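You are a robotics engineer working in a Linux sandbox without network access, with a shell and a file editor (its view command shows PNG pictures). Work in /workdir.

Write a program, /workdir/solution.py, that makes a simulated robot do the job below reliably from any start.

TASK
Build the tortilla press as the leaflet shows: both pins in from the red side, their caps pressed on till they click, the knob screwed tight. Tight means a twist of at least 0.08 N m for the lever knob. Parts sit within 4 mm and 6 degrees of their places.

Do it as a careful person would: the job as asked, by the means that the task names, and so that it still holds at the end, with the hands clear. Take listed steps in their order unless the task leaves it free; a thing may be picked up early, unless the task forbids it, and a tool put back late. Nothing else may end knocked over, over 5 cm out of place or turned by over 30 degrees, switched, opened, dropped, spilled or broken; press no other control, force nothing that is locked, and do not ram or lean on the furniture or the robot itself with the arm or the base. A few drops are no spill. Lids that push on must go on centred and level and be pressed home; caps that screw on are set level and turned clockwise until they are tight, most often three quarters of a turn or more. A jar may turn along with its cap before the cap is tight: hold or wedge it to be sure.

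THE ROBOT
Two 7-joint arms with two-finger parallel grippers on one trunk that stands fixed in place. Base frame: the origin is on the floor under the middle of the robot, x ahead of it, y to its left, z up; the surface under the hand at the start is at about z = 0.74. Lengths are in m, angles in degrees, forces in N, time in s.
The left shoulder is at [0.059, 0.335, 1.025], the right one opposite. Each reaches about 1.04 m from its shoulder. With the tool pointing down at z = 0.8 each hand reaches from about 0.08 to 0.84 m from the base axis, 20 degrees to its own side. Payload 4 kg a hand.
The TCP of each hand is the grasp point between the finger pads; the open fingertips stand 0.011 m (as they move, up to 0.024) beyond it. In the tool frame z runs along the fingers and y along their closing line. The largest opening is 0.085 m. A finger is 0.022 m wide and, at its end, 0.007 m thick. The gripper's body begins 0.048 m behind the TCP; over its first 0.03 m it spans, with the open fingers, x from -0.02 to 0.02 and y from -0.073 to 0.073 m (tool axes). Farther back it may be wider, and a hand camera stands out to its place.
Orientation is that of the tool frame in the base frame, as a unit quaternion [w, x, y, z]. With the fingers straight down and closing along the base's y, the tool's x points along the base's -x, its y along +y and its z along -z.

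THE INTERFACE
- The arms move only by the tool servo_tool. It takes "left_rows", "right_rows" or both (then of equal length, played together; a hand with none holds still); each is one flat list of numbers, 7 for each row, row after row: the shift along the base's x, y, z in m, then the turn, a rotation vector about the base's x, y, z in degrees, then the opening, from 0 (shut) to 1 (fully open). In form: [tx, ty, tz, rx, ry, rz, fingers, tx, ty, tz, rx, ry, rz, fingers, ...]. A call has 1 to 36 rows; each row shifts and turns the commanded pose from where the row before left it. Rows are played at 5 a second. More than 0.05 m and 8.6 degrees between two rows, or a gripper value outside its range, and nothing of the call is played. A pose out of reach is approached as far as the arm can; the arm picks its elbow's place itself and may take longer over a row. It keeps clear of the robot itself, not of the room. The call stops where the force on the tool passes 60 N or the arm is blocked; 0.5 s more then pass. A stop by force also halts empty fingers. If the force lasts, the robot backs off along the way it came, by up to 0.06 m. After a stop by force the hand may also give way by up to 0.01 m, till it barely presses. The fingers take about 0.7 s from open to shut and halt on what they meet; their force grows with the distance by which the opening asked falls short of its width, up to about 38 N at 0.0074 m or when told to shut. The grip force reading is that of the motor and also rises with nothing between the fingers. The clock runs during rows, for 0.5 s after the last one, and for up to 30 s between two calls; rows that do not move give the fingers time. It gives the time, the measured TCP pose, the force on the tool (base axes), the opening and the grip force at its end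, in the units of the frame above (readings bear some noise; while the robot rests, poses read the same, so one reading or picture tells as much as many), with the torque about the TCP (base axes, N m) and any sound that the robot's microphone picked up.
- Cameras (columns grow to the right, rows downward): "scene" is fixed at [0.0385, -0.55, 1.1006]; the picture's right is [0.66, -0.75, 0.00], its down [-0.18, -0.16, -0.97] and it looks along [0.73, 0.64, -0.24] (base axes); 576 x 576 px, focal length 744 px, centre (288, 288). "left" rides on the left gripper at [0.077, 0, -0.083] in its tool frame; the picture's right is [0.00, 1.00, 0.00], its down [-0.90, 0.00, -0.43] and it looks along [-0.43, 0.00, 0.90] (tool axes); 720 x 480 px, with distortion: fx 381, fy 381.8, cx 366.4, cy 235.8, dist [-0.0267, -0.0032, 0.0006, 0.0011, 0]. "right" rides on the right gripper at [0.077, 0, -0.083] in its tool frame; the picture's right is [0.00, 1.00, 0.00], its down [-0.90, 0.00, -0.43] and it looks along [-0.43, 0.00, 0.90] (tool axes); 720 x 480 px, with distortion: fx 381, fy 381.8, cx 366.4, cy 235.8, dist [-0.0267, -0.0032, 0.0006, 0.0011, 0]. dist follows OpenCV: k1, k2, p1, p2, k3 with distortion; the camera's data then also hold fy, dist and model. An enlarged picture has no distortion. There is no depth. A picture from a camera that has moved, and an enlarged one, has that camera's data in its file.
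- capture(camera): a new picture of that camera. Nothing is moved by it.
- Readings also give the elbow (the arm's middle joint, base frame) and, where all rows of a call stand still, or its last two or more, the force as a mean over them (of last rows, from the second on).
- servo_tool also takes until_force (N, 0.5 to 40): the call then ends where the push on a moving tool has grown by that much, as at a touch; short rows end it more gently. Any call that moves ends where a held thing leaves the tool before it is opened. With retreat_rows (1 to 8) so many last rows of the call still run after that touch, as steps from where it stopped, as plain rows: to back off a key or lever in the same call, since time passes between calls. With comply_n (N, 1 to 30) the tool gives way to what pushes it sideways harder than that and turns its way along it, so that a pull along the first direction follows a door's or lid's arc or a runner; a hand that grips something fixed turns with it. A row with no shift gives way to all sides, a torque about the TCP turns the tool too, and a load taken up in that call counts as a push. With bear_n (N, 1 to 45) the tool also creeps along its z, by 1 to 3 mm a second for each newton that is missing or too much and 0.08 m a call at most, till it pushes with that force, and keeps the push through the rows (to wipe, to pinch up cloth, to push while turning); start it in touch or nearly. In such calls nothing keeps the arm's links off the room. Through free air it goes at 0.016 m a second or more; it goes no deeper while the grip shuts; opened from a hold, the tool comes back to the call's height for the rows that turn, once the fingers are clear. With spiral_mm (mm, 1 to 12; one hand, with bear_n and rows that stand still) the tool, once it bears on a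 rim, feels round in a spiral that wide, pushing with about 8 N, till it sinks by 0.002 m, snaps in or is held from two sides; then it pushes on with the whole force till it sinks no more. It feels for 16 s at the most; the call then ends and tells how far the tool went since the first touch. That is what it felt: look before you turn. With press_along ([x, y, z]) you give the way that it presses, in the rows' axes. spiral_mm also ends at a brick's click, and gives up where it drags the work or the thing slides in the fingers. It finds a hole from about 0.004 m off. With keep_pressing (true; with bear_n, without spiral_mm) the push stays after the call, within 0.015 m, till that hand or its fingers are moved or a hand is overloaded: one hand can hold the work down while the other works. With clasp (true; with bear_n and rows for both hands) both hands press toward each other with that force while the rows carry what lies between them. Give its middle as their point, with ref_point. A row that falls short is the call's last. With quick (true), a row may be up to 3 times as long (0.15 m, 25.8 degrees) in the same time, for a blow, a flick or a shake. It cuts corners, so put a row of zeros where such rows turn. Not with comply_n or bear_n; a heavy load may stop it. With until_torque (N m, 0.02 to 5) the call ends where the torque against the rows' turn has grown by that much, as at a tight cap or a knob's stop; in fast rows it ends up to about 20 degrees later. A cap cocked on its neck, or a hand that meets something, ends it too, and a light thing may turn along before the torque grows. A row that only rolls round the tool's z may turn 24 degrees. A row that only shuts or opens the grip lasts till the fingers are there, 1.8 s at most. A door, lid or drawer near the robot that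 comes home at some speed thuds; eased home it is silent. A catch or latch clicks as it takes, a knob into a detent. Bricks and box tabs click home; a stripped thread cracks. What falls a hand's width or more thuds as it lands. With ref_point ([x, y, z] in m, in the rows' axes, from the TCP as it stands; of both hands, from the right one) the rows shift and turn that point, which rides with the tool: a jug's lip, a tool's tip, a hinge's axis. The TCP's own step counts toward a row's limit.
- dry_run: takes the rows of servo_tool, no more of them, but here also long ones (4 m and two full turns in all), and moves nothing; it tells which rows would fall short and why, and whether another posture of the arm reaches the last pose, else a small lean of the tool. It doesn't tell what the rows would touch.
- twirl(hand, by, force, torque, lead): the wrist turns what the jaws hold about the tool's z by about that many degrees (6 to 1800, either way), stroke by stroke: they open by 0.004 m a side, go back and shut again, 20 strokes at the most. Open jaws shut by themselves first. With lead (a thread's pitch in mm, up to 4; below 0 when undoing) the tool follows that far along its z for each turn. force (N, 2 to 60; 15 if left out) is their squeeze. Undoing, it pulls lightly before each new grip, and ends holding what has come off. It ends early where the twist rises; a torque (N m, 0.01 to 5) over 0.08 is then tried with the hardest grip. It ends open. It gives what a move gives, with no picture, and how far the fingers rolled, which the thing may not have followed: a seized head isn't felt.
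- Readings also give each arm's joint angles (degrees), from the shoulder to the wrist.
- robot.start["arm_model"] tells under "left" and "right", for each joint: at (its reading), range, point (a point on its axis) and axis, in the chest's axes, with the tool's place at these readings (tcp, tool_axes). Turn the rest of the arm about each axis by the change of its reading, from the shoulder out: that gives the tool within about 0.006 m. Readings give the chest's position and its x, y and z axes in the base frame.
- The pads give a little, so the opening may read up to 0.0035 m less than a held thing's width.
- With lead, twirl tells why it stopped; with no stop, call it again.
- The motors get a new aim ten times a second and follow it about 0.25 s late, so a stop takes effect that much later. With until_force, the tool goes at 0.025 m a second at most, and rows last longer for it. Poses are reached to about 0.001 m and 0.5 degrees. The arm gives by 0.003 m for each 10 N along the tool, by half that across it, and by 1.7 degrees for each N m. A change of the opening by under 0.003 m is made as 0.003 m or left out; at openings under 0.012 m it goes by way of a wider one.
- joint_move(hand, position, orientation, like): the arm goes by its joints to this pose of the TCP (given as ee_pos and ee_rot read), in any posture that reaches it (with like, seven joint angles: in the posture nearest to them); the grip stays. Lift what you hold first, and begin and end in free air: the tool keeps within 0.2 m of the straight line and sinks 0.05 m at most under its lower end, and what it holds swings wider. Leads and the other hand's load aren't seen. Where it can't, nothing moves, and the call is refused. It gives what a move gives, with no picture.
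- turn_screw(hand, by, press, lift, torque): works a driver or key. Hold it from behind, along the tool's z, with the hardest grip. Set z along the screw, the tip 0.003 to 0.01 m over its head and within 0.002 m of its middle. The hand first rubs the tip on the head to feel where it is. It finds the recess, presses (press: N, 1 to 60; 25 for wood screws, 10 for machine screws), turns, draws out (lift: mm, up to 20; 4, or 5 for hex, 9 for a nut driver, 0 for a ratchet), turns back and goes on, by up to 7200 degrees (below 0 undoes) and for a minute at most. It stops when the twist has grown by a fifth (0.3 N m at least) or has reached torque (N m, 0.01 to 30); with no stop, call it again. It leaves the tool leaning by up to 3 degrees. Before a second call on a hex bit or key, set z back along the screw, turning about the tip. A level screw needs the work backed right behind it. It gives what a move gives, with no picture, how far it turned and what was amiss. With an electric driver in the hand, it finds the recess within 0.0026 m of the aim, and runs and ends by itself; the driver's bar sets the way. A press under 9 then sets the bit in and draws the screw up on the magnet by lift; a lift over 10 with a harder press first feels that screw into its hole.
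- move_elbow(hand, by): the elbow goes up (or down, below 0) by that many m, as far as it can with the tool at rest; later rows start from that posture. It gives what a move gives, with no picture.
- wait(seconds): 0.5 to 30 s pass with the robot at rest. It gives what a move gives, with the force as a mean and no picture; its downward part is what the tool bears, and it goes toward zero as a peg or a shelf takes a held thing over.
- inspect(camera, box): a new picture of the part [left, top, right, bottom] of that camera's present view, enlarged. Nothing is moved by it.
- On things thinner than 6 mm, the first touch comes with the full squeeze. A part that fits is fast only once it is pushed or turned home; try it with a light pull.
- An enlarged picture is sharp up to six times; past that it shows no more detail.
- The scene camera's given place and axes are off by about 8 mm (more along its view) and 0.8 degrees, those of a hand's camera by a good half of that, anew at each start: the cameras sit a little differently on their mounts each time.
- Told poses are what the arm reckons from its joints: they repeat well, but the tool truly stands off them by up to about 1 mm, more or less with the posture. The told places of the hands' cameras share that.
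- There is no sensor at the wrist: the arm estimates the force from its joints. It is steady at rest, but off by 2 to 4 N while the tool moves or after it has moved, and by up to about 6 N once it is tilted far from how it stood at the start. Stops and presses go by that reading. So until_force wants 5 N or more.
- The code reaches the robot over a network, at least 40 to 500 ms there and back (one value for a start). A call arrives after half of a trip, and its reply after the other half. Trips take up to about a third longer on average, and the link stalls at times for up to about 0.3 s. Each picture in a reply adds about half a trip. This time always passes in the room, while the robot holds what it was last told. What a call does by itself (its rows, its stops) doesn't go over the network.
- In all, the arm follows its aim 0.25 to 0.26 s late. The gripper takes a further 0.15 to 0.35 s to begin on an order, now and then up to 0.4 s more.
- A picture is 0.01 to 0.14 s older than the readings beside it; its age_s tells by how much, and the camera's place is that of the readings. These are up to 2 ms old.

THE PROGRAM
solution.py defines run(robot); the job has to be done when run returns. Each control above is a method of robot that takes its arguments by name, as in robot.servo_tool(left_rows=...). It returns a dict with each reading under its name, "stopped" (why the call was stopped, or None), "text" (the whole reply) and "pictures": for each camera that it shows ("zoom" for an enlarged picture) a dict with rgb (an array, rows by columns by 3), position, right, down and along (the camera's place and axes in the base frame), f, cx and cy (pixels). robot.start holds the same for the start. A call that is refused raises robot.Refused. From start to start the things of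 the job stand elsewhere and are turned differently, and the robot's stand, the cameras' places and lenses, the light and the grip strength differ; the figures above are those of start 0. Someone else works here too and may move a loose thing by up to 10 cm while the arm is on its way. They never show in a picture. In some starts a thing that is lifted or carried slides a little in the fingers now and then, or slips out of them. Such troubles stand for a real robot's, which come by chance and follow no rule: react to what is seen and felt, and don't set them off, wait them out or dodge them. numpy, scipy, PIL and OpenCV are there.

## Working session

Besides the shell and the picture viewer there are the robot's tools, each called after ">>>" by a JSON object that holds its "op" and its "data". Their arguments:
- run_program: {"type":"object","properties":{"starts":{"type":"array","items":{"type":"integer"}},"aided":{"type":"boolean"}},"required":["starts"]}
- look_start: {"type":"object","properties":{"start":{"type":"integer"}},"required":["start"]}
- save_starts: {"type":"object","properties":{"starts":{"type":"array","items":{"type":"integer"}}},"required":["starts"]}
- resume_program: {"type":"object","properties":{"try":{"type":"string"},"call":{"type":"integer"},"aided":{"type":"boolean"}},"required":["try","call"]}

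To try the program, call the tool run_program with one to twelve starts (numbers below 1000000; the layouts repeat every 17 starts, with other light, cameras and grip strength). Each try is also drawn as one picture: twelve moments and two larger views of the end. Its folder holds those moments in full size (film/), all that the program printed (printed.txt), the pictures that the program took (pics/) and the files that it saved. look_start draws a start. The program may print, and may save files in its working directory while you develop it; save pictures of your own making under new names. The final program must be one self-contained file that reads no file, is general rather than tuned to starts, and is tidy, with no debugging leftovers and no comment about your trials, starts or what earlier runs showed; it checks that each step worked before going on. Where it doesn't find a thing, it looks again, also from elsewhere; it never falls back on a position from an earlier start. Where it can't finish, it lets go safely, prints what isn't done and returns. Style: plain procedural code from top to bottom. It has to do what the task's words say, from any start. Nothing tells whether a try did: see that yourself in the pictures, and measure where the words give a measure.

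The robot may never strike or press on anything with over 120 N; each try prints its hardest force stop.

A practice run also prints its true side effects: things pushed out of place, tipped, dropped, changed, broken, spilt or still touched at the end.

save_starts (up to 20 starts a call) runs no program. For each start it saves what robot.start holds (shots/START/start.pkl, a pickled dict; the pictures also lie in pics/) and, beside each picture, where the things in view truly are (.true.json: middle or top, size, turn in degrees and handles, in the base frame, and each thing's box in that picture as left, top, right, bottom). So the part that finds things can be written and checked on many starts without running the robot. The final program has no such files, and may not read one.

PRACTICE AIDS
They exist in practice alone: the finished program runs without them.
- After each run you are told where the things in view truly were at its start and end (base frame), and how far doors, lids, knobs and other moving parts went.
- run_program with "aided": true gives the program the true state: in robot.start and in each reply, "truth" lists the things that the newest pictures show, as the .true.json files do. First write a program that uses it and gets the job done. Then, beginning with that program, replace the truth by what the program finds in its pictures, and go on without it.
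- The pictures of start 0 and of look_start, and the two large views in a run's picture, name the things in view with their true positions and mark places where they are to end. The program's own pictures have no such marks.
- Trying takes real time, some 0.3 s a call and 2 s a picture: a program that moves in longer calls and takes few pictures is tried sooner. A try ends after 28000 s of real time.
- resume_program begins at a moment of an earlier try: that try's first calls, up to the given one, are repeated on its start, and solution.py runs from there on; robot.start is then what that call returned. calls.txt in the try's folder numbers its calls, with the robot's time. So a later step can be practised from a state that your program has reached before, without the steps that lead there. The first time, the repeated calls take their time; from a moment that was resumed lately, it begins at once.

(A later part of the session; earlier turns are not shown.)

```bash
cd /workdir && cat src/3_motion.py && cat src/5_planning.py
```

```text
# ---------------------------------------------------------------- moving

def aim(tilt, azimuth=0.0, roll=0.0):
    """The tool with its camera on the upper side, tilted from straight down towards the azimuth."""
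    return turn(z=azimuth) @ turn(x=roll) @ turn(y=-tilt) @ turn(x=180)


def raised(pose, by):
    return shift(z=by) @ pose


def other_hand(hand):
    return HANDS[1 - HANDS.index(hand)]


def load(hand):
    """The part that this hand holds, or None."""
    return next((name for name in parts if parts[name][0] == hand), None)


def force(hand):
    return np.array(readings[hand + '_contact_force'], float)


def heed(reply):
    """Take in a reply's readings, and notice a part that has left the fingers."""
    readings.update({key: value for key, value in reply.items() if key != 'pictures'})
    for hand in HANDS:
        name = load(hand)
        if name and openings[hand] == 0 and width(hand) < 2.5:
            put(name, where(name))
            raise Moved(f'the {name} slipped out of the {hand} hand')
    return reply


def asked(hand):
    """The pose that the arm is following: the one last asked, as far as the readings bear it out."""
    lag = difference(aims.get(hand, tool(hand)), tool(hand))
    return tool(hand) if norm(lag) > 2 else stepped(tool(hand), -0.75 * lag)


def play(robot, steps, rest=0, **options):
    """Play each hand's steps (shift and turn), then so many rows at rest; the last call's reply."""
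    count = max(len(rows) for rows in steps.values()) + rest
    for first in range(0, count, 36):
        for hand, rows in steps.items():
            rows = (list(rows) + [np.zeros(6)] * count)[first:min(first + 36, count)]
            aims[hand] = reduce(stepped, rows, asked(hand))
            options[hand + '_rows'] = [float(value) for row in rows
                                       for value in (*row[:3] / 1000, *row[3:], openings[hand] / 85)]
        reply = heed(robot.servo_tool(**options))
        if reply['stopped']:
            aims.clear()
            break
    return reply


def steps_along(hand, route, stride=40.0):
    """Steps from where the hand is through these poses, with a halt at each corner."""
    steps = []
    for start, goal in zip([asked(hand)] + route, route):
        leg = difference(start, goal)
        count = int(np.ceil(max(norm(leg[:3]) / stride, norm(leg[3:]) / 8)))
        if count:
            steps += [leg / count] * count + [np.zeros(6)]
    return steps[:-1] or [np.zeros(6)]


def go(robot, hand, goal, stride=40.0, rest=0, **options):
    return play(robot, {hand: steps_along(hand, [goal], stride)}, rest, **options)


def miss(hand, goal):
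    """How far the hand is from a pose, with a degree counting as a millimetre."""
    return norm(difference(tool(hand), goal))


def open_to(robot, hand, opening):
    openings[hand] = min(opening, 85)
    play(robot, {hand: [np.zeros(6)]})


def stretch(hand, poses):
    """How far the wrist is from the shoulder; the arm is straight at 735."""
    return norm(poses[..., :3, 3] - 310 * poses[..., :3, 2] - SHOULDERS[hand], axis=-1)


def bodies(members):
    """Shapes at poses, as one table of planes and one of corners, with where each solid starts in them."""
    planes = [solid for pose, form in members for solid in solids_of(pose, form, 0)]
    corners = [apply(pose, solid) for pose, form in members for solid in form['corners']]
    return [(np.vstack(group), np.cumsum([0] + [len(solid) for solid in group[:-1]])) for group in (planes, corners)]


def gap(one, other):
    """The least distance between two sets of bodies, or a little less; below zero where they overlap."""
    tables = []
    for ((planes, plane_starts), _), (_, (corners, corner_starts)) in ((one, other), (other, one)):
        heights = np.minimum.reduceat(planes[:, :3] @ corners.T + planes[:, 3:], corner_starts, axis=1)
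        tables.append(np.maximum.reduceat(heights, plane_starts, axis=0))
    return np.maximum(tables[0], tables[1].T).min()


def hand_bodies(hand, pose, opening=None):
    """The hand at a pose, with what it holds."""
    name = load(hand)
    held = [(pose @ parts[name][1], SHAPES[kind(name)])] if name else []
    return bodies([(pose, hand_shape(round(width(hand) if opening is None else opening)))] + held)


def standing(but=None):
    """The bodies of all that stands on the table; but gives parts another pose, or None to leave them out."""
    poses = {name: where(name) for name in parts if parts[name][0] not in HANDS} | (but or {})
    return bodies([(pose, SHAPES[kind(name)]) for name, pose in poses.items() if pose is not None])


def between(start, goal):
    leg = difference(start, goal)
    shares = np.linspace(0, 1, int(max(norm(leg[:3]) / 12, norm(leg[3:]) / 4)) + 2)
    return [stepped(start, leg * share) for share in shares]


def aloft(hand, pose):
    """A pose lifted high over the kit, and drawn towards the shoulder as far as the arm's reach asks."""
    pose = raised(pose, max(0, HIGH - pose[2, 3]))
    while stretch(hand, pose) > 700:
        pose = shift(*(SHOULDERS[hand] - pose[:3, 3]) * (0.02, 0.02, 0)) @ pose
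    return pose


def swing(robot, hand, pose):
    """Go to a high pose by the joints, ending with the elbow up and the wrist unwound; else go straight."""
    x, y, z, w = Rotation.from_matrix(pose[:3, :3]).as_quat().tolist()
    if tool(hand)[2, 3] > HIGH - 30:
        with suppress(robot.Refused):
            return heed(robot.joint_move(hand=hand, position=(pose[:3, 3] / 1000).tolist(),
                                         orientation=[w, x, y, z], like=EASY))
    return go(robot, hand, pose)


def travel(robot, hand, goal, unwind=False):
    """Go to a pose over whatever stands between; the other hand makes way where it must."""
    start, other, things = tool(hand), other_hand(hand), standing()
    unwind = unwind or norm(difference(start, goal)[3:]) > (100 if load(hand) else 12)
    for height in np.arange(max(start[2, 3], goal[2, 3]), 1200, 10):
        route = [raised(start, height - start[2, 3]), raised(goal, height - goal[2, 3]), goal]
        if all(gap(hand_bodies(hand, pose), things) > (60 if unwind else 14) for pose in between(*route[:2])):
            break
    neighbour = hand_bodies(other, tool(other))
    crowded = any(gap(hand_bodies(hand, pose), neighbour) < 15 for pose in between(*route[:2]) + [goal])
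    if crowded and not load(other) and goal is not PARKED[hand]:
        park(robot, other)
    if unwind:
        check(play(robot, {hand: steps_along(hand, [route[0], aloft(hand, route.pop(0))], 45)}))
        check(swing(robot, hand, aloft(hand, route[0])))
    check(play(robot, {hand: steps_along(hand, route, 20 if load(hand) else 45)}, rest=1))


def check(reply):
    if reply['stopped']:
        raise Trouble(f'a hand was stopped on its way ({reply["stopped"]})')


def park(robot, hand):
    if miss(hand, PARKED[hand]) > 20:
        travel(robot, hand, PARKED[hand])


def arrive(robot, hand, goal):
    """Travel to a pose that has to be reached, if need be in another posture and with more room."""
    travel(robot, hand, goal)
    if miss(hand, goal) > 5:
        if not load(other_hand(hand)):
            park(robot, other_hand(hand))
        travel(robot, hand, goal, unwind=True)
    if miss(hand, goal) > 5:
        barred.append((hand, goal))
        raise Trouble(f'the {hand} hand cannot reach its place')


HIGH = 1000                         # from this height a move by the joints cannot sink into the kit
EASY = [0, 45, 0, 85, 0, 10, 0]     # joint angles with the elbow up and the wrist in the middle of its range
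SIDES = {'left': 1, 'right': -1}
SHOULDERS = {hand: np.array([60, 335 * side, 1025]) for hand, side in SIDES.items()}
EASY_AIMS = {hand: aim(25, -45 * side) for hand, side in SIDES.items()}
PARKED = {hand: shift(420, 500 * side, 1000) @ aim(30) for hand, side in SIDES.items()}


# ---------------------------------------------------------------- looking

def outlook(hand, pose):
    """The camera of a hand whose tool stands at this pose, in the form of a picture's."""
    return {**cameras[hand], 'told': pose @ cameras[hand]['told']}


def look(robot, hand, points=None):
    """A new picture by this hand's camera, enlarged round the points where that gains something."""
    if points is not None:
        view = outlook(hand, tool(hand))
        size = np.array(view['size'])
        pixels = np.clip(project(view, points)[0], 0, size)
        share = max(0.2, ((np.ptp(pixels, axis=0) + 16) / size).max())
        if share < 0.8:
            corner = np.clip((pixels.min(axis=0) + pixels.max(axis=0) - size * share) / 2, 0, size * (1 - share))
            box = [int(value) for value in (*corner, *(corner + size * share))]
            return prepare(heed(robot.inspect(camera=hand, box=box))['pictures']['zoom'], hand)
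    return prepare(heed(robot.capture(camera=hand))['pictures'][hand], hand)


def facing(hand, point, tilt, azimuth, distance):
    """The tool pose from which the camera has a point just above the middle of its picture."""
    pose = aim(tilt, azimuth)
    return placed(pose, point - apply(pose, apply(cameras[hand]['told'], (0, -0.12 * distance, distance))))


def viewpoints(hand, point, azimuths, keep_clear=()):
    """Free tool poses on the hand's own side from which its camera sees a point, the best first."""
    other, things = other_hand(hand), standing()
    neighbours = [hand_bodies(other, pose, max(width(other), 50)) for pose in (tool(other), *keep_clear)]
    for azimuth in azimuths:
        for distance, tilt in ((250, 74), (290, 74), (330, 74), (290, 60), (350, 60)):
            pose = facing(hand, point, tilt, -SIDES[hand] * azimuth, distance)
            body = hand_bodies(hand, pose, 85)
            if stretch(hand, pose) < 715 and gap(body, things) > 15 and all(gap(body, near) > 25 for near in neighbours):
                yield pose
                break


# ---------------------------------------------------------------- choosing a grip

# Where a part can be pinched, the usual spot first: the spot, along which of its axes, and the width there.
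ACROSS_X, ACROSS_Y, ACROSS_Z = turn(z=-90), turn(), turn(x=90)
POST_SIDES = ((ACROSS_Y, 32), (ACROSS_X, 18))
PINCHES = {
    'short post': [((0, 0, z), *side) for side in POST_SIDES for z in (33, 22, 9)]
                  + [((0, 0, -15), ACROSS_Y, 18), ((0, 0, 15.5), ACROSS_Z, 63)],
    'tall post': [((0, 0, z), *side) for side in POST_SIDES for z in (62, 48, 28, 9)] + [((0, 0, -15), ACROSS_Y, 24)],
    'plate': [((0, y, 38), ACROSS_X, 22) for y in (4.5, -20, 30)],
    'lever': [((0, y, 12), *side) for side in ((ACROSS_X, 22), (ACROSS_Z, 24)) for y in (-50, 0, 40)],
    'pin': [((0, 0, z), ACROSS_Y, size) for z, size in ((-13.7, 20), (-7, 20), (20, 7), (45, 7))],
    'cap': [((0, 0, z), ACROSS_Y, 20) for z in (18.2, 12, 5)] + [((4, 0, 9), ACROSS_Z, 18)],
    'knob': [((0, 0, 24), ACROSS_Y, 31), ((3, 0, 18), ACROSS_Z, 36)],
}
# The usual grip: the hand, its tilt and how far the fingertips pass the spot; last, by how much
# the tilt may differ in a grip that is to set the part.
USUAL = {
    'short post': ('right', 38, 12, 100), 'tall post': ('right', 25, 12, 100),
    'plate': ('left', 12, 12, 45), 'lever': ('left', 25, 4, 45),
    'pin': ('right', 115, 5, 35), 'cap': ('right', 110, 2, 20), 'knob': ('left', 0, 17, 0),
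}
# The way that a part comes from, in the base's axes; how far out it first meets the press, and where it first halts.
WAYS = {
    'short post': (UP, 16, 36), 'tall post': (UP, 16, 36), 'plate': (UP, 27, 87), 'lever': (UP, 28, 48),
    'pin': (-AHEAD, 75, 95), 'cap': (AHEAD, 14, 28), 'knob': (UP, 12, 32),
}
# Flat tops on which a part can be set down to take it another way.
SHELVES = [('base', (-25, 0, 0)), ('board', (-120, 20, 0)), ('board', (-25, 240, 0)), ('board', (-120, 212, 0))]
SLACK, TIGHT = 12, 6    # by how much the fingers open round a part, and where there is little room


@lru_cache(maxsize=None)
def grips(name):
    """The ways to hold a part, the usual one first."""
    usual_hand, usual_tilt, usual_depth, lean = USUAL[kind(name)]
    pinches = PINCHES[kind(name)]
    ways = [(usual_hand, 0, usual_tilt, usual_depth)]
    ways += product(HANDS, range(len(pinches)), range(-165, 181, 15), (12, 6, 1))
    found = []
    for hand, index, tilt, depth in ways:
        spot, across, size = pinches[index]
        sets = abs(tilt - usual_tilt) <= lean and across is not ACROSS_Z
        found.append({'hand': hand, 'size': size, 'sets': sets, 'cost': index - depth / 3,
                      'pose': shift(*spot) @ across @ aim(tilt) @ shift(z=depth - fingertip(size))})
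    return found


def drawn_back(pose, by):
    """A tool pose drawn back upwards, in the plane of the pads."""
    way = UP - pose[:3, 1] * pose[2, 1]
    return shift(*by * way / norm(way)) @ pose


def way_out(name, by):
    return shift(*where('base')[:3, :3] @ WAYS[kind(name)][0] * by)


def angle_between(poses, other):
    return np.degrees(np.arccos(np.clip(((poses[..., :3, :3] * other[:3, :3]).sum(axis=(-1, -2)) - 1) / 2, -1, 1)))


def awkwardness(hand, poses):
    """How ill these tool poses suit an arm; infinite for those that are not to be used."""
    cost = angle_between(poses, EASY_AIMS[hand]) / 30 + 15 * abs(poses[:, 2, 1]) + 4 * poses[:, 2, 2]
    cost += np.maximum(stretch(hand, poses) - 690, 0) / 10
    usable = (poses[:, 2, 2] < -0.45) & (abs(poses[:, 2, 1]) < 0.62) & (stretch(hand, poses) < 728)
    return np.where(usable, cost, np.inf)


def as_drawn():
    """The exact places of the mounted parts, into which they yield when they are pushed."""
    return {name: place_of(name) for name in mounted}


def holds(name, pose, choices, slack=SLACK, least=0.5, setting=False):
    """For each grip that has room and reach with a part in this pose: its cost, its two tool poses and the slack."""
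    far = {other: None for other in parts if other != 'board' and norm(middle_of(other) - pose[:3, 3]) > 260}
    changes = far | (as_drawn() if setting else {})
    things, others = standing(but=changes | {name: pose}), standing(but=changes | {name: None})
    turns, found = np.array(spins(name)), {}
    for index, grip in enumerate(choices):
        costs = awkwardness(grip['hand'], pose @ turns @ grip['pose'])
        for best in np.argsort(costs)[:6]:
            if costs[best] == np.inf or (setting and not grip['sets']):
                break
            there = pose @ turns[best] @ grip['pose']
            if any(hand == grip['hand'] and norm(difference(there, bad) / (110, 110, 110, 9, 9, 9)) < 1 for hand, bad in barred):
                continue
            before = way_out(name, WAYS[kind(name)][2]) @ there if setting else drawn_back(there, 30)
            form = hand_shape(grip['size'] + slack)
            room = gap(bodies([(there, form)]), things)
            if (room > least and stretch(grip['hand'], before) < 734 and gap(bodies([(before, form)]), things) > least
                    and gap(bodies([(there, hand_shape(grip['size'] - 4))]), others) > least - 1.5):
                found[index] = (costs[best] + max(0, 5 - room) + SLACK - slack, turns[best] @ grip['pose'], there, slack)
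                break
    return found


def squared(name, pose):
    """A turned piece's pose spun until its y lies level; any other part's pose as it is."""
    if not SHAPES[kind(name)]['profiles']:
        return pose
    reference = (AHEAD if abs(pose[2, 2]) > 0.95 else -UP) @ pose[:3, :3]
    return pose @ turn(z=np.degrees(np.arctan2(reference[1], reference[0])))


def stopovers(name):
    """Free poses in which a part can rest on the way, each with its cost."""
    things = standing(but={name: None})
    for (rank, (top, spot)), (shakiness, rest) in product(enumerate(SHELVES), enumerate(RESTS[kind(name)])):
        point = apply(where(top), spot)
        for yaw in range(0, 360, 45):
            pose = centred(name, turn(z=yaw) @ rest, point)
            pose = raised(pose, point[2] - apply(pose, hull_of(name))[:, 2].min())
            if gap(bodies([(raised(pose, 7), SHAPES[kind(name)])]), things) > 6:
                yield rank + 5 * shakiness, pose


def link(choices, one, other):
    """The best grip that serves in two poses: its cost and its number."""
    return min(((choices[index]['cost'] + one[index][0] + other[index][0] + angle_between(one[index][2], other[index][2]) / 30,
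                 index) for index in one if index in other), default=(np.inf, None))


def plan(name):
    """The next move that gets a part to its place.

    It is a grip, with the tool's pose on the part at the start and at the end, and the pose in which
    the part is to rest on the way (None if it goes straight in).
    """
    for choices in (grips(name)[:1], grips(name)):
        here = holds(name, where(name), choices, TIGHT) | holds(name, where(name), choices)
        targets = [(0, None, holds(name, place_of(name), choices, TIGHT, least=-2, setting=True))]
        if link(choices, here, targets[0][2])[1] is not None:
            break
    else:
        here = here or holds(name, where(name), choices, TIGHT, least=-4)
        resting = [(cost, pose, holds(name, pose, choices)) for cost, pose in stopovers(name) if here]
        for _ in range(3):
            targets = [(cost + min((rest + link(choices, held, then)[0] for rest, _, then in targets), default=np.inf), pose, held)
                       for cost, pose, held in resting]
            targets = [target for target in targets if target[0] < np.inf]
            if any(link(choices, here, held)[1] is not None for _, _, held in targets):
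                break
        else:
            raise Trouble(f'no grip is found for the {name}')
    _, stopover, there = min(targets, key=lambda target: target[0] + link(choices, here, target[2])[0])
    index = link(choices, here, there)[1]
    return {**choices[index], 'start': here[index][1], 'slack': here[index][3], 'end': there[index][1], 'stopover': stopover}
```

```bash
cd /workdir && cat src/6_steps.py
```

```text
# ---------------------------------------------------------------- taking and putting down

def feel(robot, hand, goal, limit=7):
    """Go gently to a pose until something is in the way; how far it still is."""
    left = norm(difference(tool(hand), goal)[:3])
    for _ in range(4):
        before, stopped = left, go(robot, hand, goal, stride=5, until_force=limit)['stopped']
        left = norm(difference(tool(hand), goal)[:3])
        if not stopped or before - left < 1.5:
            break
    return left


def take(robot, name, move):
    """Grip a part, looking at it on the way down and again before the fingers close."""
    hand, grip, size = move['hand'], move['start'], move['size']
    for _ in range(2):
        openings[hand] = size + move['slack']
        arrive(robot, hand, drawn_back(where(name) @ grip, 50))
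        if not still_there([look(robot, hand, corners_of(name, margin=25))], name):
            raise Moved(f'the {name} is not where it was')
        go(robot, hand, drawn_back(where(name) @ grip, 38))
        blocked = feel(robot, hand, where(name) @ grip) > 3
        if not still_there([look(robot, hand)], name) or blocked or miss(hand, where(name) @ grip) > 5:
            continue
        if miss(hand, where(name) @ grip) > 1.5:
            go(robot, hand, where(name) @ grip)
        open_to(robot, hand, 0)
        if -2.5 < width(hand) - size < 1.4:
            put(name, tool(hand) @ inv(move['end']), hand)
            return
        open_to(robot, hand, size + move['slack'])
    barred.append((hand, where(name) @ grip))
    raise Trouble(f'the {name} cannot be gripped that way')


def let_go(robot, name, parent):
    hand = parts[name][0]
    put(name, where(name), parent)
    roomy = gap(hand_bodies(hand, tool(hand), width(hand) + SLACK), standing(but={name: None})) > 0
    open_to(robot, hand, width(hand) + (SLACK if roomy else TIGHT + 1))
    go(robot, hand, drawn_back(tool(hand), 45), stride=15)


def set_aside(robot, name, pose):
    """Set a held part down on a flat top, in this pose."""
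    hand = parts[name][0]
    arrive(robot, hand, raised(pose @ inv(parts[name][1]), 30))
    measure_held([look(robot, hand)], name)
    go(robot, hand, raised(pose @ inv(parts[name][1]), 16), stride=10)
    feel(robot, hand, raised(pose @ inv(parts[name][1]), -1), limit=6)
    let_go(robot, name, None)


def free_hands(robot):
    """Put down what is held, in the press or on a flat top, and lift both hands clear."""
    for hand in HANDS:
        name = load(hand)
        if not name:
            go(robot, hand, raised(tool(hand), 30), stride=15)
        elif engaged(name):
            let_go(robot, name, carrier_of(name))
        else:
            grip = [{'hand': hand, 'size': round(width(hand)), 'pose': inv(parts[name][1])}]
            options = [(cost + hold[0] + angle_between(hold[2], tool(hand)) / 30, hold[2] @ parts[name][1])
                       for cost, pose in stopovers(name) for hold in holds(name, pose, grip).values()]
            if options:
                set_aside(robot, name, min(options, key=lambda option: option[0])[1])
            else:
                feel(robot, hand, raised(tool(hand), BOARD - 8 - corners_of(name)[:, 2].min()), limit=6)
                let_go(robot, name, None)


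# ---------------------------------------------------------------- lining a part up with the press

# From which sides the other hand watches, the best first.
WATCH = {'short post': (60, 40, 80), 'tall post': (60, 40, 80), 'plate': (55, 35, 75), 'lever': (45, 25, 65),
         'pin': (60, 75, 45), 'cap': (80, 70, 90), 'knob': (50, 30, 70)}


def goal_for(name, out=0.0):
    """The tool pose that has a held part this far out of its place; the plate keeps off the short posts."""
    aside = shift(*where('base')[:3, 1] * (-5 if name == 'plate' and out > 5 else 0))
    return aside @ way_out(name, out) @ place_of(name) @ inv(parts[name][1])


def how_far_out(name):
    return where('base')[:3, :3] @ WAYS[kind(name)][0] @ (where(name) - place_of(name))[:3, 3]


def engaged(name):
    """Whether a part is already in the press, in line with its place."""
    out, place = how_far_out(name), place_of(name)
    aside = norm((way_out(name, -out) @ where(name) - place)[:3, 3])
    if name in ('plate', 'lever'):
        return -3 < out < WAYS[name][1] - 4 and aside < 15 and angle_between(where(name), place) < 5
    return -4 < out < WAYS[kind(name)][1] - 3 and aside < 5 and where(name)[:3, 2] @ place[:3, 2] > 0.98


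def region(name):
    """The stretch of the press where a part goes in."""
    return np.vstack([corners_of(name, place_of(name), 22), corners_of(name, margin=8)])


def watch(robot, name, observer, skip=0):
    """Send the free hand to where it sees a part go in."""
    keep_clear = [goal_for(name, out) for out in (WAYS[kind(name)][2], 0)] if parts[name][0] in HANDS else []
    poses = list(viewpoints(observer, region(name).mean(axis=0), WATCH[kind(name)], keep_clear))
    if not poses:
        raise Trouble(f'there is no place from which to watch the {name}')
    openings[observer] = 85
    if miss(observer, poses[skip % len(poses)]) > 12:
        travel(robot, observer, poses[skip % len(poses)])


def measure(robot, name, whole=False):
    """Measure a held part against the press, with both cameras and from another side if need be."""
    hand = parts[name][0]
    observer = other_hand(hand)
    for attempt in range(4):
        if attempt:
            watch(robot, name, observer, attempt)
        if (whole or attempt) and not track([look(robot, observer)], 'base', far=attempt > 0):
            continue
        shots = [look(robot, eye, region(name)) for eye in (hand, observer)]
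        if track(shots[1:], 'base') and measure_held(shots, name):
            fit(shots, {**with_riders('base', [3, 3, 1.2, 0.15, 0.15, 1]), name: held_leeway(name)})
            return
    raise Trouble(f'the {name} is not seen against the press')


def line_up(robot, name, attempt):
    """Bring a held part just before its place, measuring it at two halts on the way."""
    hand, (_, mouth, halt) = parts[name][0], WAYS[kind(name)]
    if miss(hand, goal_for(name, halt)) > 4:
        arrive(robot, hand, goal_for(name, halt))
    watch(robot, name, other_hand(hand), attempt // 2)
    measure(robot, name, whole=True)
    for _ in range(3):
        if gap(bodies([(goal_for(name), hand_shape(round(width(hand))))]), standing(but=as_drawn())) < -4:
            raise Trouble(f'the {name} has slid too far in the fingers')
        route = [goal_for(name, out) for out in (halt - 4, mouth + 10)]
        check(play(robot, {hand: steps_along(hand, route, stride=10)}, rest=1))
        measure(robot, name)
        if miss(hand, goal_for(name, mouth + 10)) < 3:
            break
    # After a miss the aim is shifted a little, to one side and then to the other.
    aside = where('base')[:3, :3] @ np.cross(WAYS[kind(name)][0], (0, 1, 0)) * (0, 0, 0.8, -0.8, 1.5, -1.5)[attempt]
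    put(name, shift(*aside) @ where(name), hand)
    go(robot, hand, goal_for(name, mouth + 3.5))


# ---------------------------------------------------------------- putting a part in

def set_down(robot, name):
    """Lower a post, the plate or the lever into its place; whether it went in."""
    hand = parts[name][0]
    stages = {'plate': (8, 4, 1, -1), 'lever': (1, -1)}.get(name, (-1,))
    if all(feel(robot, hand, goal_for(name, out)) < 3 for out in stages if out < how_far_out(name) + 2):
        return True
    measure(robot, name)
    return engaged(name)


def push_pin(robot, name):
    """Push a pin through in stages, watching that it gains on the press; whether it got there."""
    hand = parts[name][0]
    for out in (62, 47, 23, 1):
        for _ in range(2):
            if how_far_out(name) > out + 2.5:
                feel(robot, hand, goal_for(name, out), limit=9)
                track([look(robot, other_hand(hand), region(name))], 'base')
        if how_far_out(name) > out + 2.5:
            return False
    return True


def snapped(reply):
    return 'snap' in reply['text'] or 'click' in reply['text']


def press_cap(robot, name):
    """Back the pin's head with the other hand's fingertips and press the cap on; whether it clicked."""
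    hand = parts[name][0]
    backer, axis = other_hand(hand), where('base')[:3, 0]
    backing = place_of(name.replace('cap', 'pin')) @ inv(ALONG_X) @ shift(-14) @ aim(68) @ shift(-9, 0, -24)
    openings[backer] = 0
    arrive(robot, backer, shift(*-14 * axis) @ backing)
    feel(robot, backer, shift(*-axis) @ backing)
    lines, unloaded = {side: tool(side) for side in HANDS}, force(hand)
    ordered, most = {side: np.zeros(6) for side in HANDS}, 0.9 * readings[hand + '_grip_force']
    for _ in range(45):
        # The arms give under the load, so each step also leads both hands back to their lines.
        steps = {side: difference(tool(side), lines[side]) for side in HANDS}
        steps[hand][:3] -= axis * (axis @ steps[hand][:3] + 2)
        reply = play(robot, {side: [steps[side]] for side in HANDS})
        ordered = {side: ordered[side] + steps[side] for side in HANDS}
        clicked = snapped(reply)
        if clicked or reply['stopped'] or axis @ (force(hand) - unloaded) > most or how_far_out(name) < -8:
            break
    if not reply['stopped']:
        strain = {side: ordered[side] - difference(lines[side], tool(side)) for side in HANDS}
        clicked |= snapped(play(robot, {side: [-strain[side] / 6] * 6 for side in HANDS}))
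    go(robot, backer, shift(*-25 * axis) @ tool(backer))
    return clicked


def screw_knob(robot, name):
    """Set the knob on the stud and turn it until the twist rises twice running; whether it stands on the stud."""
    hand = parts[name][0]
    if feel(robot, hand, goal_for(name), limit=6) > 9.5:
        return False
    over = raised(place_of(name), 3) @ grips(name)[0]['pose']
    over = turned(over, [heading(tool(hand)) - heading(over)])[0]
    opening, rises = width(hand) + SLACK, 0
    put(name, where(name), 'lever')
    open_to(robot, hand, opening)
    go(robot, hand, over)
    for _ in range(12):
        reply = heed(robot.twirl(hand=hand, by=360, force=20, torque=0.15, lead=1))
        rises = rises + 1 if 'twist' in (reply['stopped'] or '') else 0
        openings[hand] = opening
        go(robot, hand, over)
        if rises > 1 and reply['fingers rolled'] < 60:
            move_to(name, place_of(name))
            return True
        if reply['stopped'] and not rises:
            break
    raise Trouble('the knob does not get tight')


def put_in(robot, name):
    """Put a held part into its place, let it go and measure how it sits."""
    hand = parts[name][0]
    insert = {'pin': push_pin, 'cap': press_cap, 'knob': screw_knob}.get(kind(name), set_down)
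    for attempt in range(6):
        if attempt or not engaged(name):
            line_up(robot, name, attempt)
        else:
            watch(robot, name, other_hand(hand))
        if insert(robot, name):
            break
        check(go(robot, hand, goal_for(name, WAYS[kind(name)][2]), stride=8))
    else:
        raise Trouble(f'the {name} does not go in')
    fastened.append(name)
    if load(hand):
        let_go(robot, name, carrier_of(name))
    else:
        go(robot, hand, raised(tool(hand), 45), stride=15)
    for attempt in range(3):
        if attempt or kind(name) == 'cap':
            watch(robot, name, other_hand(hand), attempt)
        shots = [look(robot, eye, region(name)) for eye in (hand, other_hand(hand))]
        if track(shots, 'base') and still_there(shots, name, place_of(name)):
            return
    raise Moved(f'the {name} is not seen on the press')


def is_done(name, tolerance):
    """Whether a part is in its place: a cap or the knob made fast, a hole in line with those of the posts."""
    distance = apart(name, where(name), place_of(name))
    if kind(name) in ('cap', 'knob'):
        return name in fastened and distance < 9
    if name in ('plate', 'lever'):
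        hole = apply(inv(PLACES[name]) @ PLACES['pin 1' if name == 'plate' else 'pin 2'], (0, 0, 30))
        if abs(where('base')[:3, 1] @ (apply(where(name), hole) - apply(place_of(name), hole))) > tolerance:
            return False
    return distance < 2.5 + tolerance


# ---------------------------------------------------------------- the job

ORDER = ('short post 1', 'short post 2', 'tall post 1', 'tall post 2', 'plate', 'pin 1', 'cap 1',
         'lever', 'pin 2', 'cap 2', 'knob')
HINGED = {'cap 1': 'plate', 'knob': 'lever'}    # after which step a hinged part is straightened


def persist(step, *arguments, times=2):
    """Take a step, and take it afresh after trouble."""
    for _ in range(times - 1):
        try:
            return step(*arguments)
        except Trouble as trouble:
            print(f'Trying again, as {trouble}.')
    return step(*arguments)


def advance(robot, name, move):
    """Take a part and put it into its place, or down where it can be taken in a better way."""
    take(robot, name, move)
    if move['stopover'] is not None or not engaged(name):
        check(go(robot, move['hand'], raised(tool(move['hand']), 24), stride=8))
    if move['stopover'] is None:
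        put_in(robot, name)
    else:
        set_aside(robot, name, move['stopover'])
        if not still_there([look(robot, move['hand'])], name):
            raise Moved(f'the {name} does not rest as it was put down')


def recover(robot, name):
    persist(free_hands, robot, times=3)
    find_again(robot, name)


def mount(robot, name):
    """Bring a part into its place and see that it sits there, starting afresh after any trouble."""
    barred.clear()
    for attempt in range(10):
        move_to(name, squared(name, where(name)))
        move = plan(name)
        try:
            advance(robot, name, move)
        except Trouble as trouble:
            print(f'Starting afresh, as {trouble}.')
            persist(recover, robot, name)
        if is_done(name, 1 + 0.1 * attempt):
            put(name, where(name), carrier_of(name))
            mounted.append(name)
            return
    raise Trouble(f'the {name} could not be mounted')


def askew(robot, name):
    """Look at the whole press; the level move that would bring a part to its place, and how far its ends would go."""
    shots = look_round(robot, apply(where('base'), (0, 0, 30)), corners_of('base', margin=30))
    if not (track(shots, 'base', far=True) and still_there(shots, name, place_of(name))):
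        raise Trouble(f'the {name} is not seen on the press')
    level = shift(*where(name)[:2, 3], place_of(name)[2, 3]) @ turn(z=heading(where(name)))
    return place_of(name) @ inv(level), apart(name, level, place_of(name))


def straighten(robot, name):
    """A hinged part has play on its pin: while it lies askew, take hold of it and lead it to its place."""
    if any(load(hand) for hand in HANDS):
        free_hands(robot)
    for allowed in (2, 2.3, 2.6, 3):
        correction, distance = askew(robot, name)
        if distance < allowed:
            return
        move = plan(name)
        if move['stopover'] is not None:
            break
        take(robot, name, move)
        feel(robot, move['hand'], correction @ tool(move['hand']))
        let_go(robot, name, 'base')
    if askew(robot, name)[1] > 4:
        print(f'The {name} stays askew.')


def withdraw(robot):
    free_hands(robot)
    for hand in HANDS:
        park(robot, hand)


def run(robot):
    try:
        wake(robot)
        persist(survey, robot, times=3)
        for name in ORDER:
            mount(robot, name)
            if name in HINGED:
                persist(straighten, robot, HINGED[name], times=3)
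    except (Trouble, robot.Refused) as trouble:
        print(f'Giving up, as {trouble}. Not done: {", ".join(ORDER[len(mounted):])}.')
    try:
        persist(withdraw, robot, times=3)
    except (Trouble, robot.Refused) as trouble:
        print(f'The hands are not clear, as {trouble}.')
```

```bash
cd /workdir && cat src/4_finding.py && cat dev.py && cat ev.sh && cat ed.py && cat v.py && ls runs | tail -30
```

```text
# ---------------------------------------------------------------- finding and measuring

SURE = 0.62                             # the agreement from which a part counts as seen
FLAT = [5, 5, 0.4, 0.1, 0.1, 3]         # how far a part that stands on the board may be off
LOOSE = [6, 6, 6, 8, 8, 8]              # and one that has fallen


def leeway(name, normal, off_plane, tilt):
    """How far a part may be off that slides and turns freely only in the plane with this normal."""
    share = (normal @ where(name)[:3, :3]) ** 2
    return np.r_[3 + (off_plane - 3) * share, tilt + (4 - tilt) * share]


def held_leeway(name):
    return leeway(name, tool(parts[name][0])[:3, 1], 0.6, 0.6)


def corners_of(name, pose=None, margin=0):
    """The corners of a box round a part."""
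    points = apply(where(name) if pose is None else pose, hull_of(name))
    return block(*zip(points.min(axis=0) - margin, points.max(axis=0) + margin))


def middle_of(name):
    return corners_of(name).mean(axis=0)


def levelled(name):
    """The pose of the base or the holder, set square on the board."""
    return shift(*where(name)[:2, 3], BOARD + (26 if name == 'base' else 0)) @ turn(z=heading(where(name)))


def turned(pose, angles):
    """A pose turned about the upright through its origin by each of these angles."""
    return [placed(turn(z=angle) @ pose, pose[:3, 3]) for angle in angles]


def wake(robot):
    """Note the cameras, and turn both hands so that their cameras are on the far side."""
    heed(robot.start)
    for hand in HANDS:
        openings[hand] = 85
        shot = prepare(robot.start['pictures'][hand], hand)
        cameras[hand] = {key: shot[key] for key in ('hand', 'lens', 'size', 'jitter')}
        cameras[hand]['told'] = inv(tool(hand)) @ shot['told']
    play(robot, {hand: steps_along(hand, [shift(480, 300 * side, 1030) @ aim(0, -80 * side)])
                 for hand, side in SIDES.items()})


def overviews(robot):
    """Pairs of pictures of the whole table top, each pair from another place."""
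    for x, y, tilt in ((680, 190, 25), (640, 250, 45), (740, 160, 25)):
        play(robot, {hand: steps_along(hand, [facing(hand, (x, 30 + y * side, BOARD), tilt, 0, 340)])
                     for hand, side in SIDES.items()}, rest=1)
        yield [look(robot, hand) for hand in HANDS]


def calibrate(robot, shots):
    """Measure how the cameras sit on the hands, from pictures of the base from several sides."""
    base, shots = levelled('base'), list(shots)
    for hand in HANDS:
        park(robot, other_hand(hand))
        for tilt, azimuth in ((70, 0), (74, 70), (45, 90)):
            travel(robot, hand, facing(hand, base[:3, 3], tilt, -SIDES[hand] * azimuth, 300))
            shots.append(look(robot, hand))
    poses = [shift(z=z) @ pose for pose in turned(base, (-2, -1, 0, 1, 2)) for z in (-9, -4.5, 0, 4.5, 9)]
    spread, good = [6, 6, 6, 0.7, 0.7, 1.5], []
    for shot in shots:
        settle([shot], 'base', search([shot], 'base', poses, 30, 3), spread)
        if settle([shot], 'base', [where('base')], spread) > 0.72:
            shot['jitter'] = inv(camera(shot)) @ base @ inv(where('base')) @ camera(shot)
            good.append(shot)
    put('base', base)
    if any(sum(shot['hand'] == hand for shot in good) < 3 for hand in HANDS):
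        raise Trouble('the base is not seen well enough to check the cameras')
    fit(good, {'base': [8, 8, 0.2, 0.05, 0.05, 2]}, calibrate=True)
    if any(norm(shot['jitter'][:3, 3]) > 1.6 for shot in good):
        raise Trouble('the pictures of the base do not agree')


def survey(robot):
    """Find the base, check the cameras on it, and find the rest of the kit round it."""
    parts.clear()
    mounts.update({hand: np.eye(4) for hand in HANDS})
    put('base', shift(700, 0, BOARD + 26))
    poses = tiled(turned(where('base'), range(-21, 22, 3)), 120, 240)
    for shots in overviews(robot):
        candidates = search(shots, 'base', poses, 60, 5)
        if any(settle([shot], 'base', candidates, [5, 5, 5, 0.3, 0.3, 3]) > SURE for shot in shots):
            break
    else:
        raise Trouble('the base is not found')
    put('board', levelled('base') @ shift(z=-26))
    calibrate(robot, shots)
    put('board', levelled('base') @ shift(z=-26))
    fresh = overviews(robot)
    for name in ('holder', 'plate', 'lever', 'knob'):
        put(name, where('board'))
        parts.update({seated: ('holder', seat) for seated, seat in SEATS.items() if name == 'holder'})
        poses = tiled(turned(where('board'), (0,) if name == 'knob' else (-6, -3, 0, 3, 6)), 120, 360)
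        while settle(shots, name, search(shots, name, poses, 60, 4, keep=8), FLAT) < SURE:
            shots = next(fresh, None)
            if shots is None:
                raise Trouble(f'the {name} is not found')


def root_of(name):
    """The base or the holder, where a part rides on one of them."""
    return next((root for root in ('base', 'holder') if name in family(root)), None)


def track(shots, root, far=False):
    """Measure where the base or the holder stands now, searching far if asked; whether it is seen."""
    before, last = dict(parts), levelled(root)
    for name in mounted:
        if name not in ('plate', 'lever'):
            put(name, place_of(name), carrier_of(name))
    searches = [(0.88, turned(last, range(-2, 3)), 9, 1.5), (0.75, turned(last, range(-12, 13, 2)), 40, 3)]
    if far:
        searches.append((SURE, tiled(turned(last, range(-30, 31, 3)), 120, 120), 60, 5))
    score = settle(shots, root, [last], FLAT)
    for enough, poses, reach, step in searches:
        if score < enough:
            score = settle(shots, root, [levelled(root)] + search(shots, root, poses, reach, step, keep=4), FLAT, favour=0)
    if score < SURE:
        parts.update(before)
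    return score >= SURE


def still_there(shots, name, place=None):
    """Measure a resting part afresh, near where it was or in the place that it should have; whether it is there."""
    before, root = dict(parts), root_of(name)
    if root and place is None:
        track(shots, root)
    candidates = [where(name)] + search(shots, name, turned(where(name), (-4, 0, 4)), 10, 1.5, keep=2)
    if place is None:
        score = settle(shots, name, candidates, leeway(name, UP, 0.8, 0.3), favour=0.08)
    else:
        score = settle(shots, name, [place] + candidates, leeway(name, UP, 1.5, 1.5), favour=0.08)
    if score < SURE:
        parts.update(before)
    return score >= SURE


def look_round(robot, point, box=None):
    """Pictures of a place from above and from two sides, enlarged round the box if one is given."""
    near, shots = HANDS[int(point[1] < 0)], []
    for hand, tilt, azimuth in ((near, 30, 0), (near, 60, 70), (other_hand(near), 66, 50), (near, 66, 0), (near, 48, 30)):
        pose = facing(hand, point, tilt, -SIDES[hand] * azimuth, 300)
        if len(shots) < 3 and stretch(hand, pose) < 715 and gap(hand_bodies(hand, pose, 85), standing()) > 15:
            park(robot, other_hand(hand))
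            openings[hand] = 85
            travel(robot, hand, pose)
            shots.append(look(robot, hand, box))
    return shots


def vacant(name, poses, ignoring=()):
    """Those of a part's poses that nothing else takes up."""
    things = standing(but=dict.fromkeys((name, *ignoring)))
    return [pose for pose in poses if gap(bodies([(pose, SHAPES[kind(name)])]), things) > -6]


def nests(name):
    """The poses in which a part is held by others: its place, and the free seats of the holder that fit it."""
    seats = [where('holder') @ seat for other, seat in SEATS.items() if kind(other) == kind(name)]
    return [place_of(name)] + vacant(name, seats, ignoring=['holder'])


def hunt(shots, name, point, reach, lean):
    """The likeliest poses within reach of a point for a part that lies, stands or leans by about so much."""
    dice = np.random.default_rng(0)
    step = np.clip(np.degrees(12 / np.ptp(hull_of(name), axis=0).max()), 3, 15)
    poses = [centred(name, turn(*dice.normal(0, lean, 2)) @ turn(z=yaw) @ rest, point)
             for rest in RESTS[kind(name)] for yaw in np.arange(0, 360, step)]
    poses = tiled(poses, reach - 60, reach - 60) if reach > 60 else poses
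    candidates = search(shots, name, poses, min(reach, 60), 4 if reach > 20 else 2, keep=10, heights=relief(name))
    for spread in (1.5 * step, 0.7 * step):
        poses = [centred(name, turn(*dice.normal(0, spread, 3)) @ pose, apply(pose, centre_of(name)))
                 for pose in candidates for _ in range(15)]
        candidates = vacant(name, search(shots, name, candidates + poses, 9, 3, axes=np.eye(3), keep=8))
    return candidates


def righted(name):
    """The pose of a part, turned by as little as it takes into one of its ways of resting."""
    pose, point = where(name), apply(where(name), centre_of(name))
    ups = [(pose @ spin @ inv(rest))[:3, 2] for rest in RESTS[kind(name)] for spin in spins(name)]
    up = max(ups, key=lambda up: up[2])
    return centred(name, turn(*np.degrees(np.cross(up, UP))) @ pose, point)


def confirm(robot, name):
    """Look closely from three sides at a part that is roughly found, and settle how it lies; whether it is there."""
    point = apply(where(name), centre_of(name))
    shots = look_round(robot, point, corners_of(name, margin=25))
    score = settle(shots, name, [where(name), centred(name, where(name) @ turn(x=180), point)], LOOSE, favour=0)
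    for lean, enough in ((0, 0.9), (20, 0.75)):
        if score < enough:
            score = settle(shots, name, [where(name)] + hunt(shots, name, point, 18, lean), LOOSE, favour=0)
    leaning = where(name)
    move_to(name, righted(name))
    if settle(shots, name, [where(name)], leeway(name, UP, 2, 0.3)) < score - 0.04:
        move_to(name, leaning)
    return score > 0.68


def find_again(robot, name):
    """Look for a part that has fallen or been moved: where it was, round about, and all over the table."""
    root, ruled_out = root_of(name), []
    likely = 0.5 if SHAPES[kind(name)]['profiles'] else SURE
    for point in [middle_of(name)] + [apply(where('board'), (-30, y, 0)) for y in (0, 260, -260)]:
        point = np.r_[point[:2], BOARD + 20]
        shots = look_round(robot, point)
        for carrier in ('base', 'holder'):
            track(shots, carrier, far=carrier == root)
        put(name, where(name))
        last = where(name)
        for reach, lean in [(0, 0), *product((60, 180), (0, 12, 25))]:
            poses = hunt(shots, name, point, reach, lean) if reach else [last] + nests(name)
            poses = [pose for pose in poses if all(apart(name, pose, other) > 25 for other in ruled_out)]
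            if poses and settle(shots, name, poses, LOOSE) > likely:
                ruled_out.append(where(name))
                if confirm(robot, name):
                    return
            put(name, last)
    raise Trouble(f'the {name} is not found again')


def measure_held(shots, name):
    """Measure how a part sits in the fingers, where it can only slide and turn between the pads."""
    hand, seat = parts[name]
    pose = tool(hand)
    pads = pose @ shift(z=12)
    poses = [pads @ turn(y=angle) @ inv(pads) @ where(name) for angle in range(-24, 25, 4)]
    candidates = [where(name)] + search(shots, name, poses, 18, 1.5, axes=pose[:3, [0, 2]].T, keep=3)
    if settle(shots, name, candidates, held_leeway(name), favour=0.08) > SURE:
        return True
    parts[name] = (hand, seat)
    return False


# ======== development wrapper
import pickle as _pk, time as _tm
_logf = open('dev.txt', 'w')
def dlog(*a): print(*a, file=_logf, flush=True)
class Rec:
    def __init__(s, robot):
        s.r = robot; s.start = robot.start; s.Refused = robot.Refused; s.f = open('log.pkl', 'wb'); s.n = 0
        s.dump('start', {}, robot.start)
    def dump(s, m, kw, rep):
        r = dict(rep); r['pictures'] = {k: {**p, 'rgb': cv2.imencode('.jpg', p['rgb'], [1, 97, cv2.IMWRITE_JPEG_SAMPLING_FACTOR, cv2.IMWRITE_JPEG_SAMPLING_FACTOR_444])[1]} for k, p in rep.get('pictures', {}).items()}
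        _pk.dump((m, kw, r, dict(parts), dict(mounts), dict(openings), s.n, dict(cameras)), s.f); s.f.flush()
    def __getattr__(s, m):
        def call(**kw):
            hand = next((h for h in HANDS if load(h) and h + '_rows' in kw), None)
            if m == 'servo_tool' and hand and s.left_to_go is not None and len(kw) == 1:
                rows = np.reshape(kw[hand + '_rows'], (-1, 7)); gone = np.cumsum(norm(rows[:, :3], axis=1)) * 1000
                if gone[-1] < s.left_to_go: s.left_to_go -= gone[-1]
                else:
                    k = int(np.argmax(gone >= s.left_to_go)); s.left_to_go = None
                    if load(hand) == 'lever' and 'ROLL' in globals():
                        sg = s.dice.choice([-1, 1]); s.r.servo_tool(**{hand + '_rows': [0, 0, .005, 0, 7.5 * sg, 0, 0] * 9})
                        rows = np.array([[0, 0, 0, 0, 0, 0, 1.]] * 4); k = 0; s.r.servo_tool(**{hand + '_rows': rows.ravel().tolist()}); s.r.servo_tool(**{hand + '_rows': [0, 0, .01, 0, -7.5 * sg, 0, 1] * 9})
                    rows[k:, 6] = (width(hand) + 8) / 85; rows = np.vstack([rows[:k + 3], [[0] * 6 + [rows[-1, 6]]] * 2])[:36]
                    dlog('  INJECTED DROP'); s.r.servo_tool(**{hand + '_rows': rows.ravel().tolist()})
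                    kw = {hand + '_rows': [0.0] * 7}
            try: rep = getattr(s.r, m)(**kw)
            except s.Refused as e: dlog('  REFUSED', m, str(e)[:200]); raise
            s.n += 1; s.dump(m, kw, rep)
            ex = [l for l in rep['text'].split('\n') if not l.startswith(('left_', 'right_', 'clock', 'chest', 'left joints', 'right joints'))]
            if m in ('servo_tool', 'twirl', 'joint_move'):
                hs = [h for h in HANDS if h + '_rows' in kw or kw.get('hand') == h]
                dlog(f'  [{s.n}] {rep["clock"]:.0f}s', *[f'{h[0]} {np.round(np.array(rep[h+"_ee_pos"])*1000,1).tolist()} F{rep[h+"_contact_force"]} w{rep[h+"_grip_width"]*1000:.1f}' + (f' q{np.round(rep[h+"_joint angles"]).astype(int).tolist()}' if m == 'joint_move' or len(kw.get(h + '_rows', ())) > 70 else '') for h in hs], *[e[:150] for e in ex if not e.startswith(('truth','true'))])
            else: dlog(f'  [{s.n}] {m} {kw.get("camera","")}')
            return rep
        return call
def pp(T): return np.round(T[:3,3],1).tolist()+np.round(turn_of(T),1).tolist()
def _wrap(fn, show):
    f = globals()[fn]
    def g(*a, **k):
        r = f(*a, **k); show(r, *a, **k); return r
    globals()[fn] = g
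def _rel(n):
    p, T = parts[n]
    if p in HANDS: return 'inhand', pp(_seat.get(n, np.eye(4)) @ T)
    if p in ('base', 'lever'): return 'off', pp(inv(PLACES[n]) @ T)
    return 'at', pp(where(n))
_seat = {}
def _plan(r, n):
    _seat[n] = r['end']
    dlog('    plan', n, r['hand'], r['size'], 'pick', pp(where(n) @ r['start'])[:3], 'z', np.round((where(n) @ r['start'])[:3, 2], 2), 'to', 'PLACE' if r['stopover'] is None else pp(r['stopover']),
         'z', np.round(((place_of(n) if r['stopover'] is None else r['stopover']) @ r['end'])[:3, 2], 2))
_wrap('plan', _plan)
_wrap('settle', lambda r, shots, n, *a, **k: dlog('    settle', n, round(r, 2), *_rel(n)))
_wrap('feel', lambda r, *a, **k: dlog('    feel left', round(r, 1)))
_wrap('hunt', lambda r, shots, n, p, reach, lean: dlog('    hunt', n, reach, lean, len(r), 'cpu', round(_tm.process_time())))
_wrap('confirm', lambda r, robot, n: dlog('    confirm', n, r, *_rel(n), 'zaxis', np.round(where(n)[:3, 2], 2)))
_wrap('askew', lambda r, robot, n: dlog('    askew', n, round(r[1], 1), *_rel(n)))
_wrap('is_done', lambda r, n, t: dlog('    is_done', n, r))
_wrap('measure', lambda r, robot, n, **k: dlog('    joint', n, *_rel(n), 'base', pp(where('base'))))
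_print = print
def print(*a, **k):
    if 'file' in k: return _print(*a, **k)
    dlog('!!', *a)
    if 'Giving' in a[0]: _print(a[0][:110])
_find_again = find_again
def find_again(robot, name):
    try: _find_again(robot, name)
    except Trouble as t:
        if 'not found again' in str(t) and 'DROPS' in globals(): raise RuntimeError(str(t))
        raise
_mount = mount
def mount(robot, name):
    dlog('== mount', name, 'after call', robot.n)
    robot.left_to_go = None
    if name in globals().get('DROPS', ()) and robot.dice.random() < DROPS[name]:
        robot.left_to_go = 26 + robot.dice.random() ** 2 * (norm(middle_of(name) - apply(place_of(name), centre_of(name))) + 60)
        if 'ROLL' in globals(): robot.left_to_go = 30 if name == 'lever' else 40 + robot.dice.random() * 180
    try: _mount(robot, name)
    except (Trouble, RuntimeError) as t:
        if 'ROLL' not in globals(): raise
        dlog('!! FAILED', name, t); free_hands(robot)
_run = run
def run(robot):
    robot = Rec(robot)
    robot.dice = np.random.default_rng(int(abs(robot.start['left_ee_pos'][0]) * 1e4 + robot.start['pictures']['left']['rgb'].sum() % 9973))
    robot.left_to_go = None
    try:
        if 'RESUME' in globals(): resumed(robot)
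        else: _run(robot)
    except Exception:
        import traceback; dlog(traceback.format_exc()); _print(traceback.format_exc()[-90:])
    dlog('== end', robot.n, 'cpu', round(_tm.process_time()))
def restore(robot, d, n):
    L = []
    with open(f'/workdir/runs/{d}/log.pkl', 'rb') as f:
        while True:
            try: L.append(_pk.load(f))
            except EOFError: break
    e = [e for e in L if e[6] == n + 1][0]
    parts.update(e[3]); mounts.update(e[4]); openings.update([e for e in L if e[6] == n][0][5]); cameras.update(e[7]); robot.n = n
    for x in L:
        if x[6] <= n: readings.update({k: v for k, v in x[2].items() if k != 'pictures'})
    heed(robot.wait(seconds=0.5))
for d in runs/$1*; do echo "--- $d"; grep -n "^!!\|INJECT\|Traceback\|== end\|confirm\|plan .*to \[" $d/dev.txt | cut -c1-${2:-170} | head -${3:-40}; done
def sub(f,*pairs):
    f='/workdir/'+f; s=open(f).read()
    for a,b in pairs:
        assert a in s,(f,a)
        s=s.replace(a,b)
    open(f,'w').write(s)
def cut(f,a,b,new):
    f='/workdir/'+f; s=open(f).read(); i=s.index(a); j=s.index(b,i) if b else len(s); open(f,'w').write(s[:i]+new+s[j:])
"""v.py run n1 n2 ... : pictures at these calls with the model as it stood after being processed"""
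from devlib import *
L=rlog(sys.argv[1]); by={e[6]:i for i,e in enumerate(L)}; ims=[]
for n in sys.argv[2:]:
    i=by[int(n)]; j=i+1
    while j<len(L)-1 and L[j][0] in('capture','inspect'): j+=1
    state(L[min(j,len(L)-1)]); s=shot_of(L[i]); ims.append(draw(s))
mont(ims,'pics/m0.png',cols=2,w=720,gain=False,labels=sys.argv[2:])
022_start4
022_start8
023_start17
023_start18
023_start19
023_start20
023_start21
023_start22
023_start23
023_start24
023_start25
023_start26
023_start27
023_start28
024_start23
024_start25
024_start29
024_start30
025_start31
025_start32
025_start33
025_start34
025_start35
025_start36
025_start37
025_start38
025_start39
025_start40
025_start41
025_start42
```

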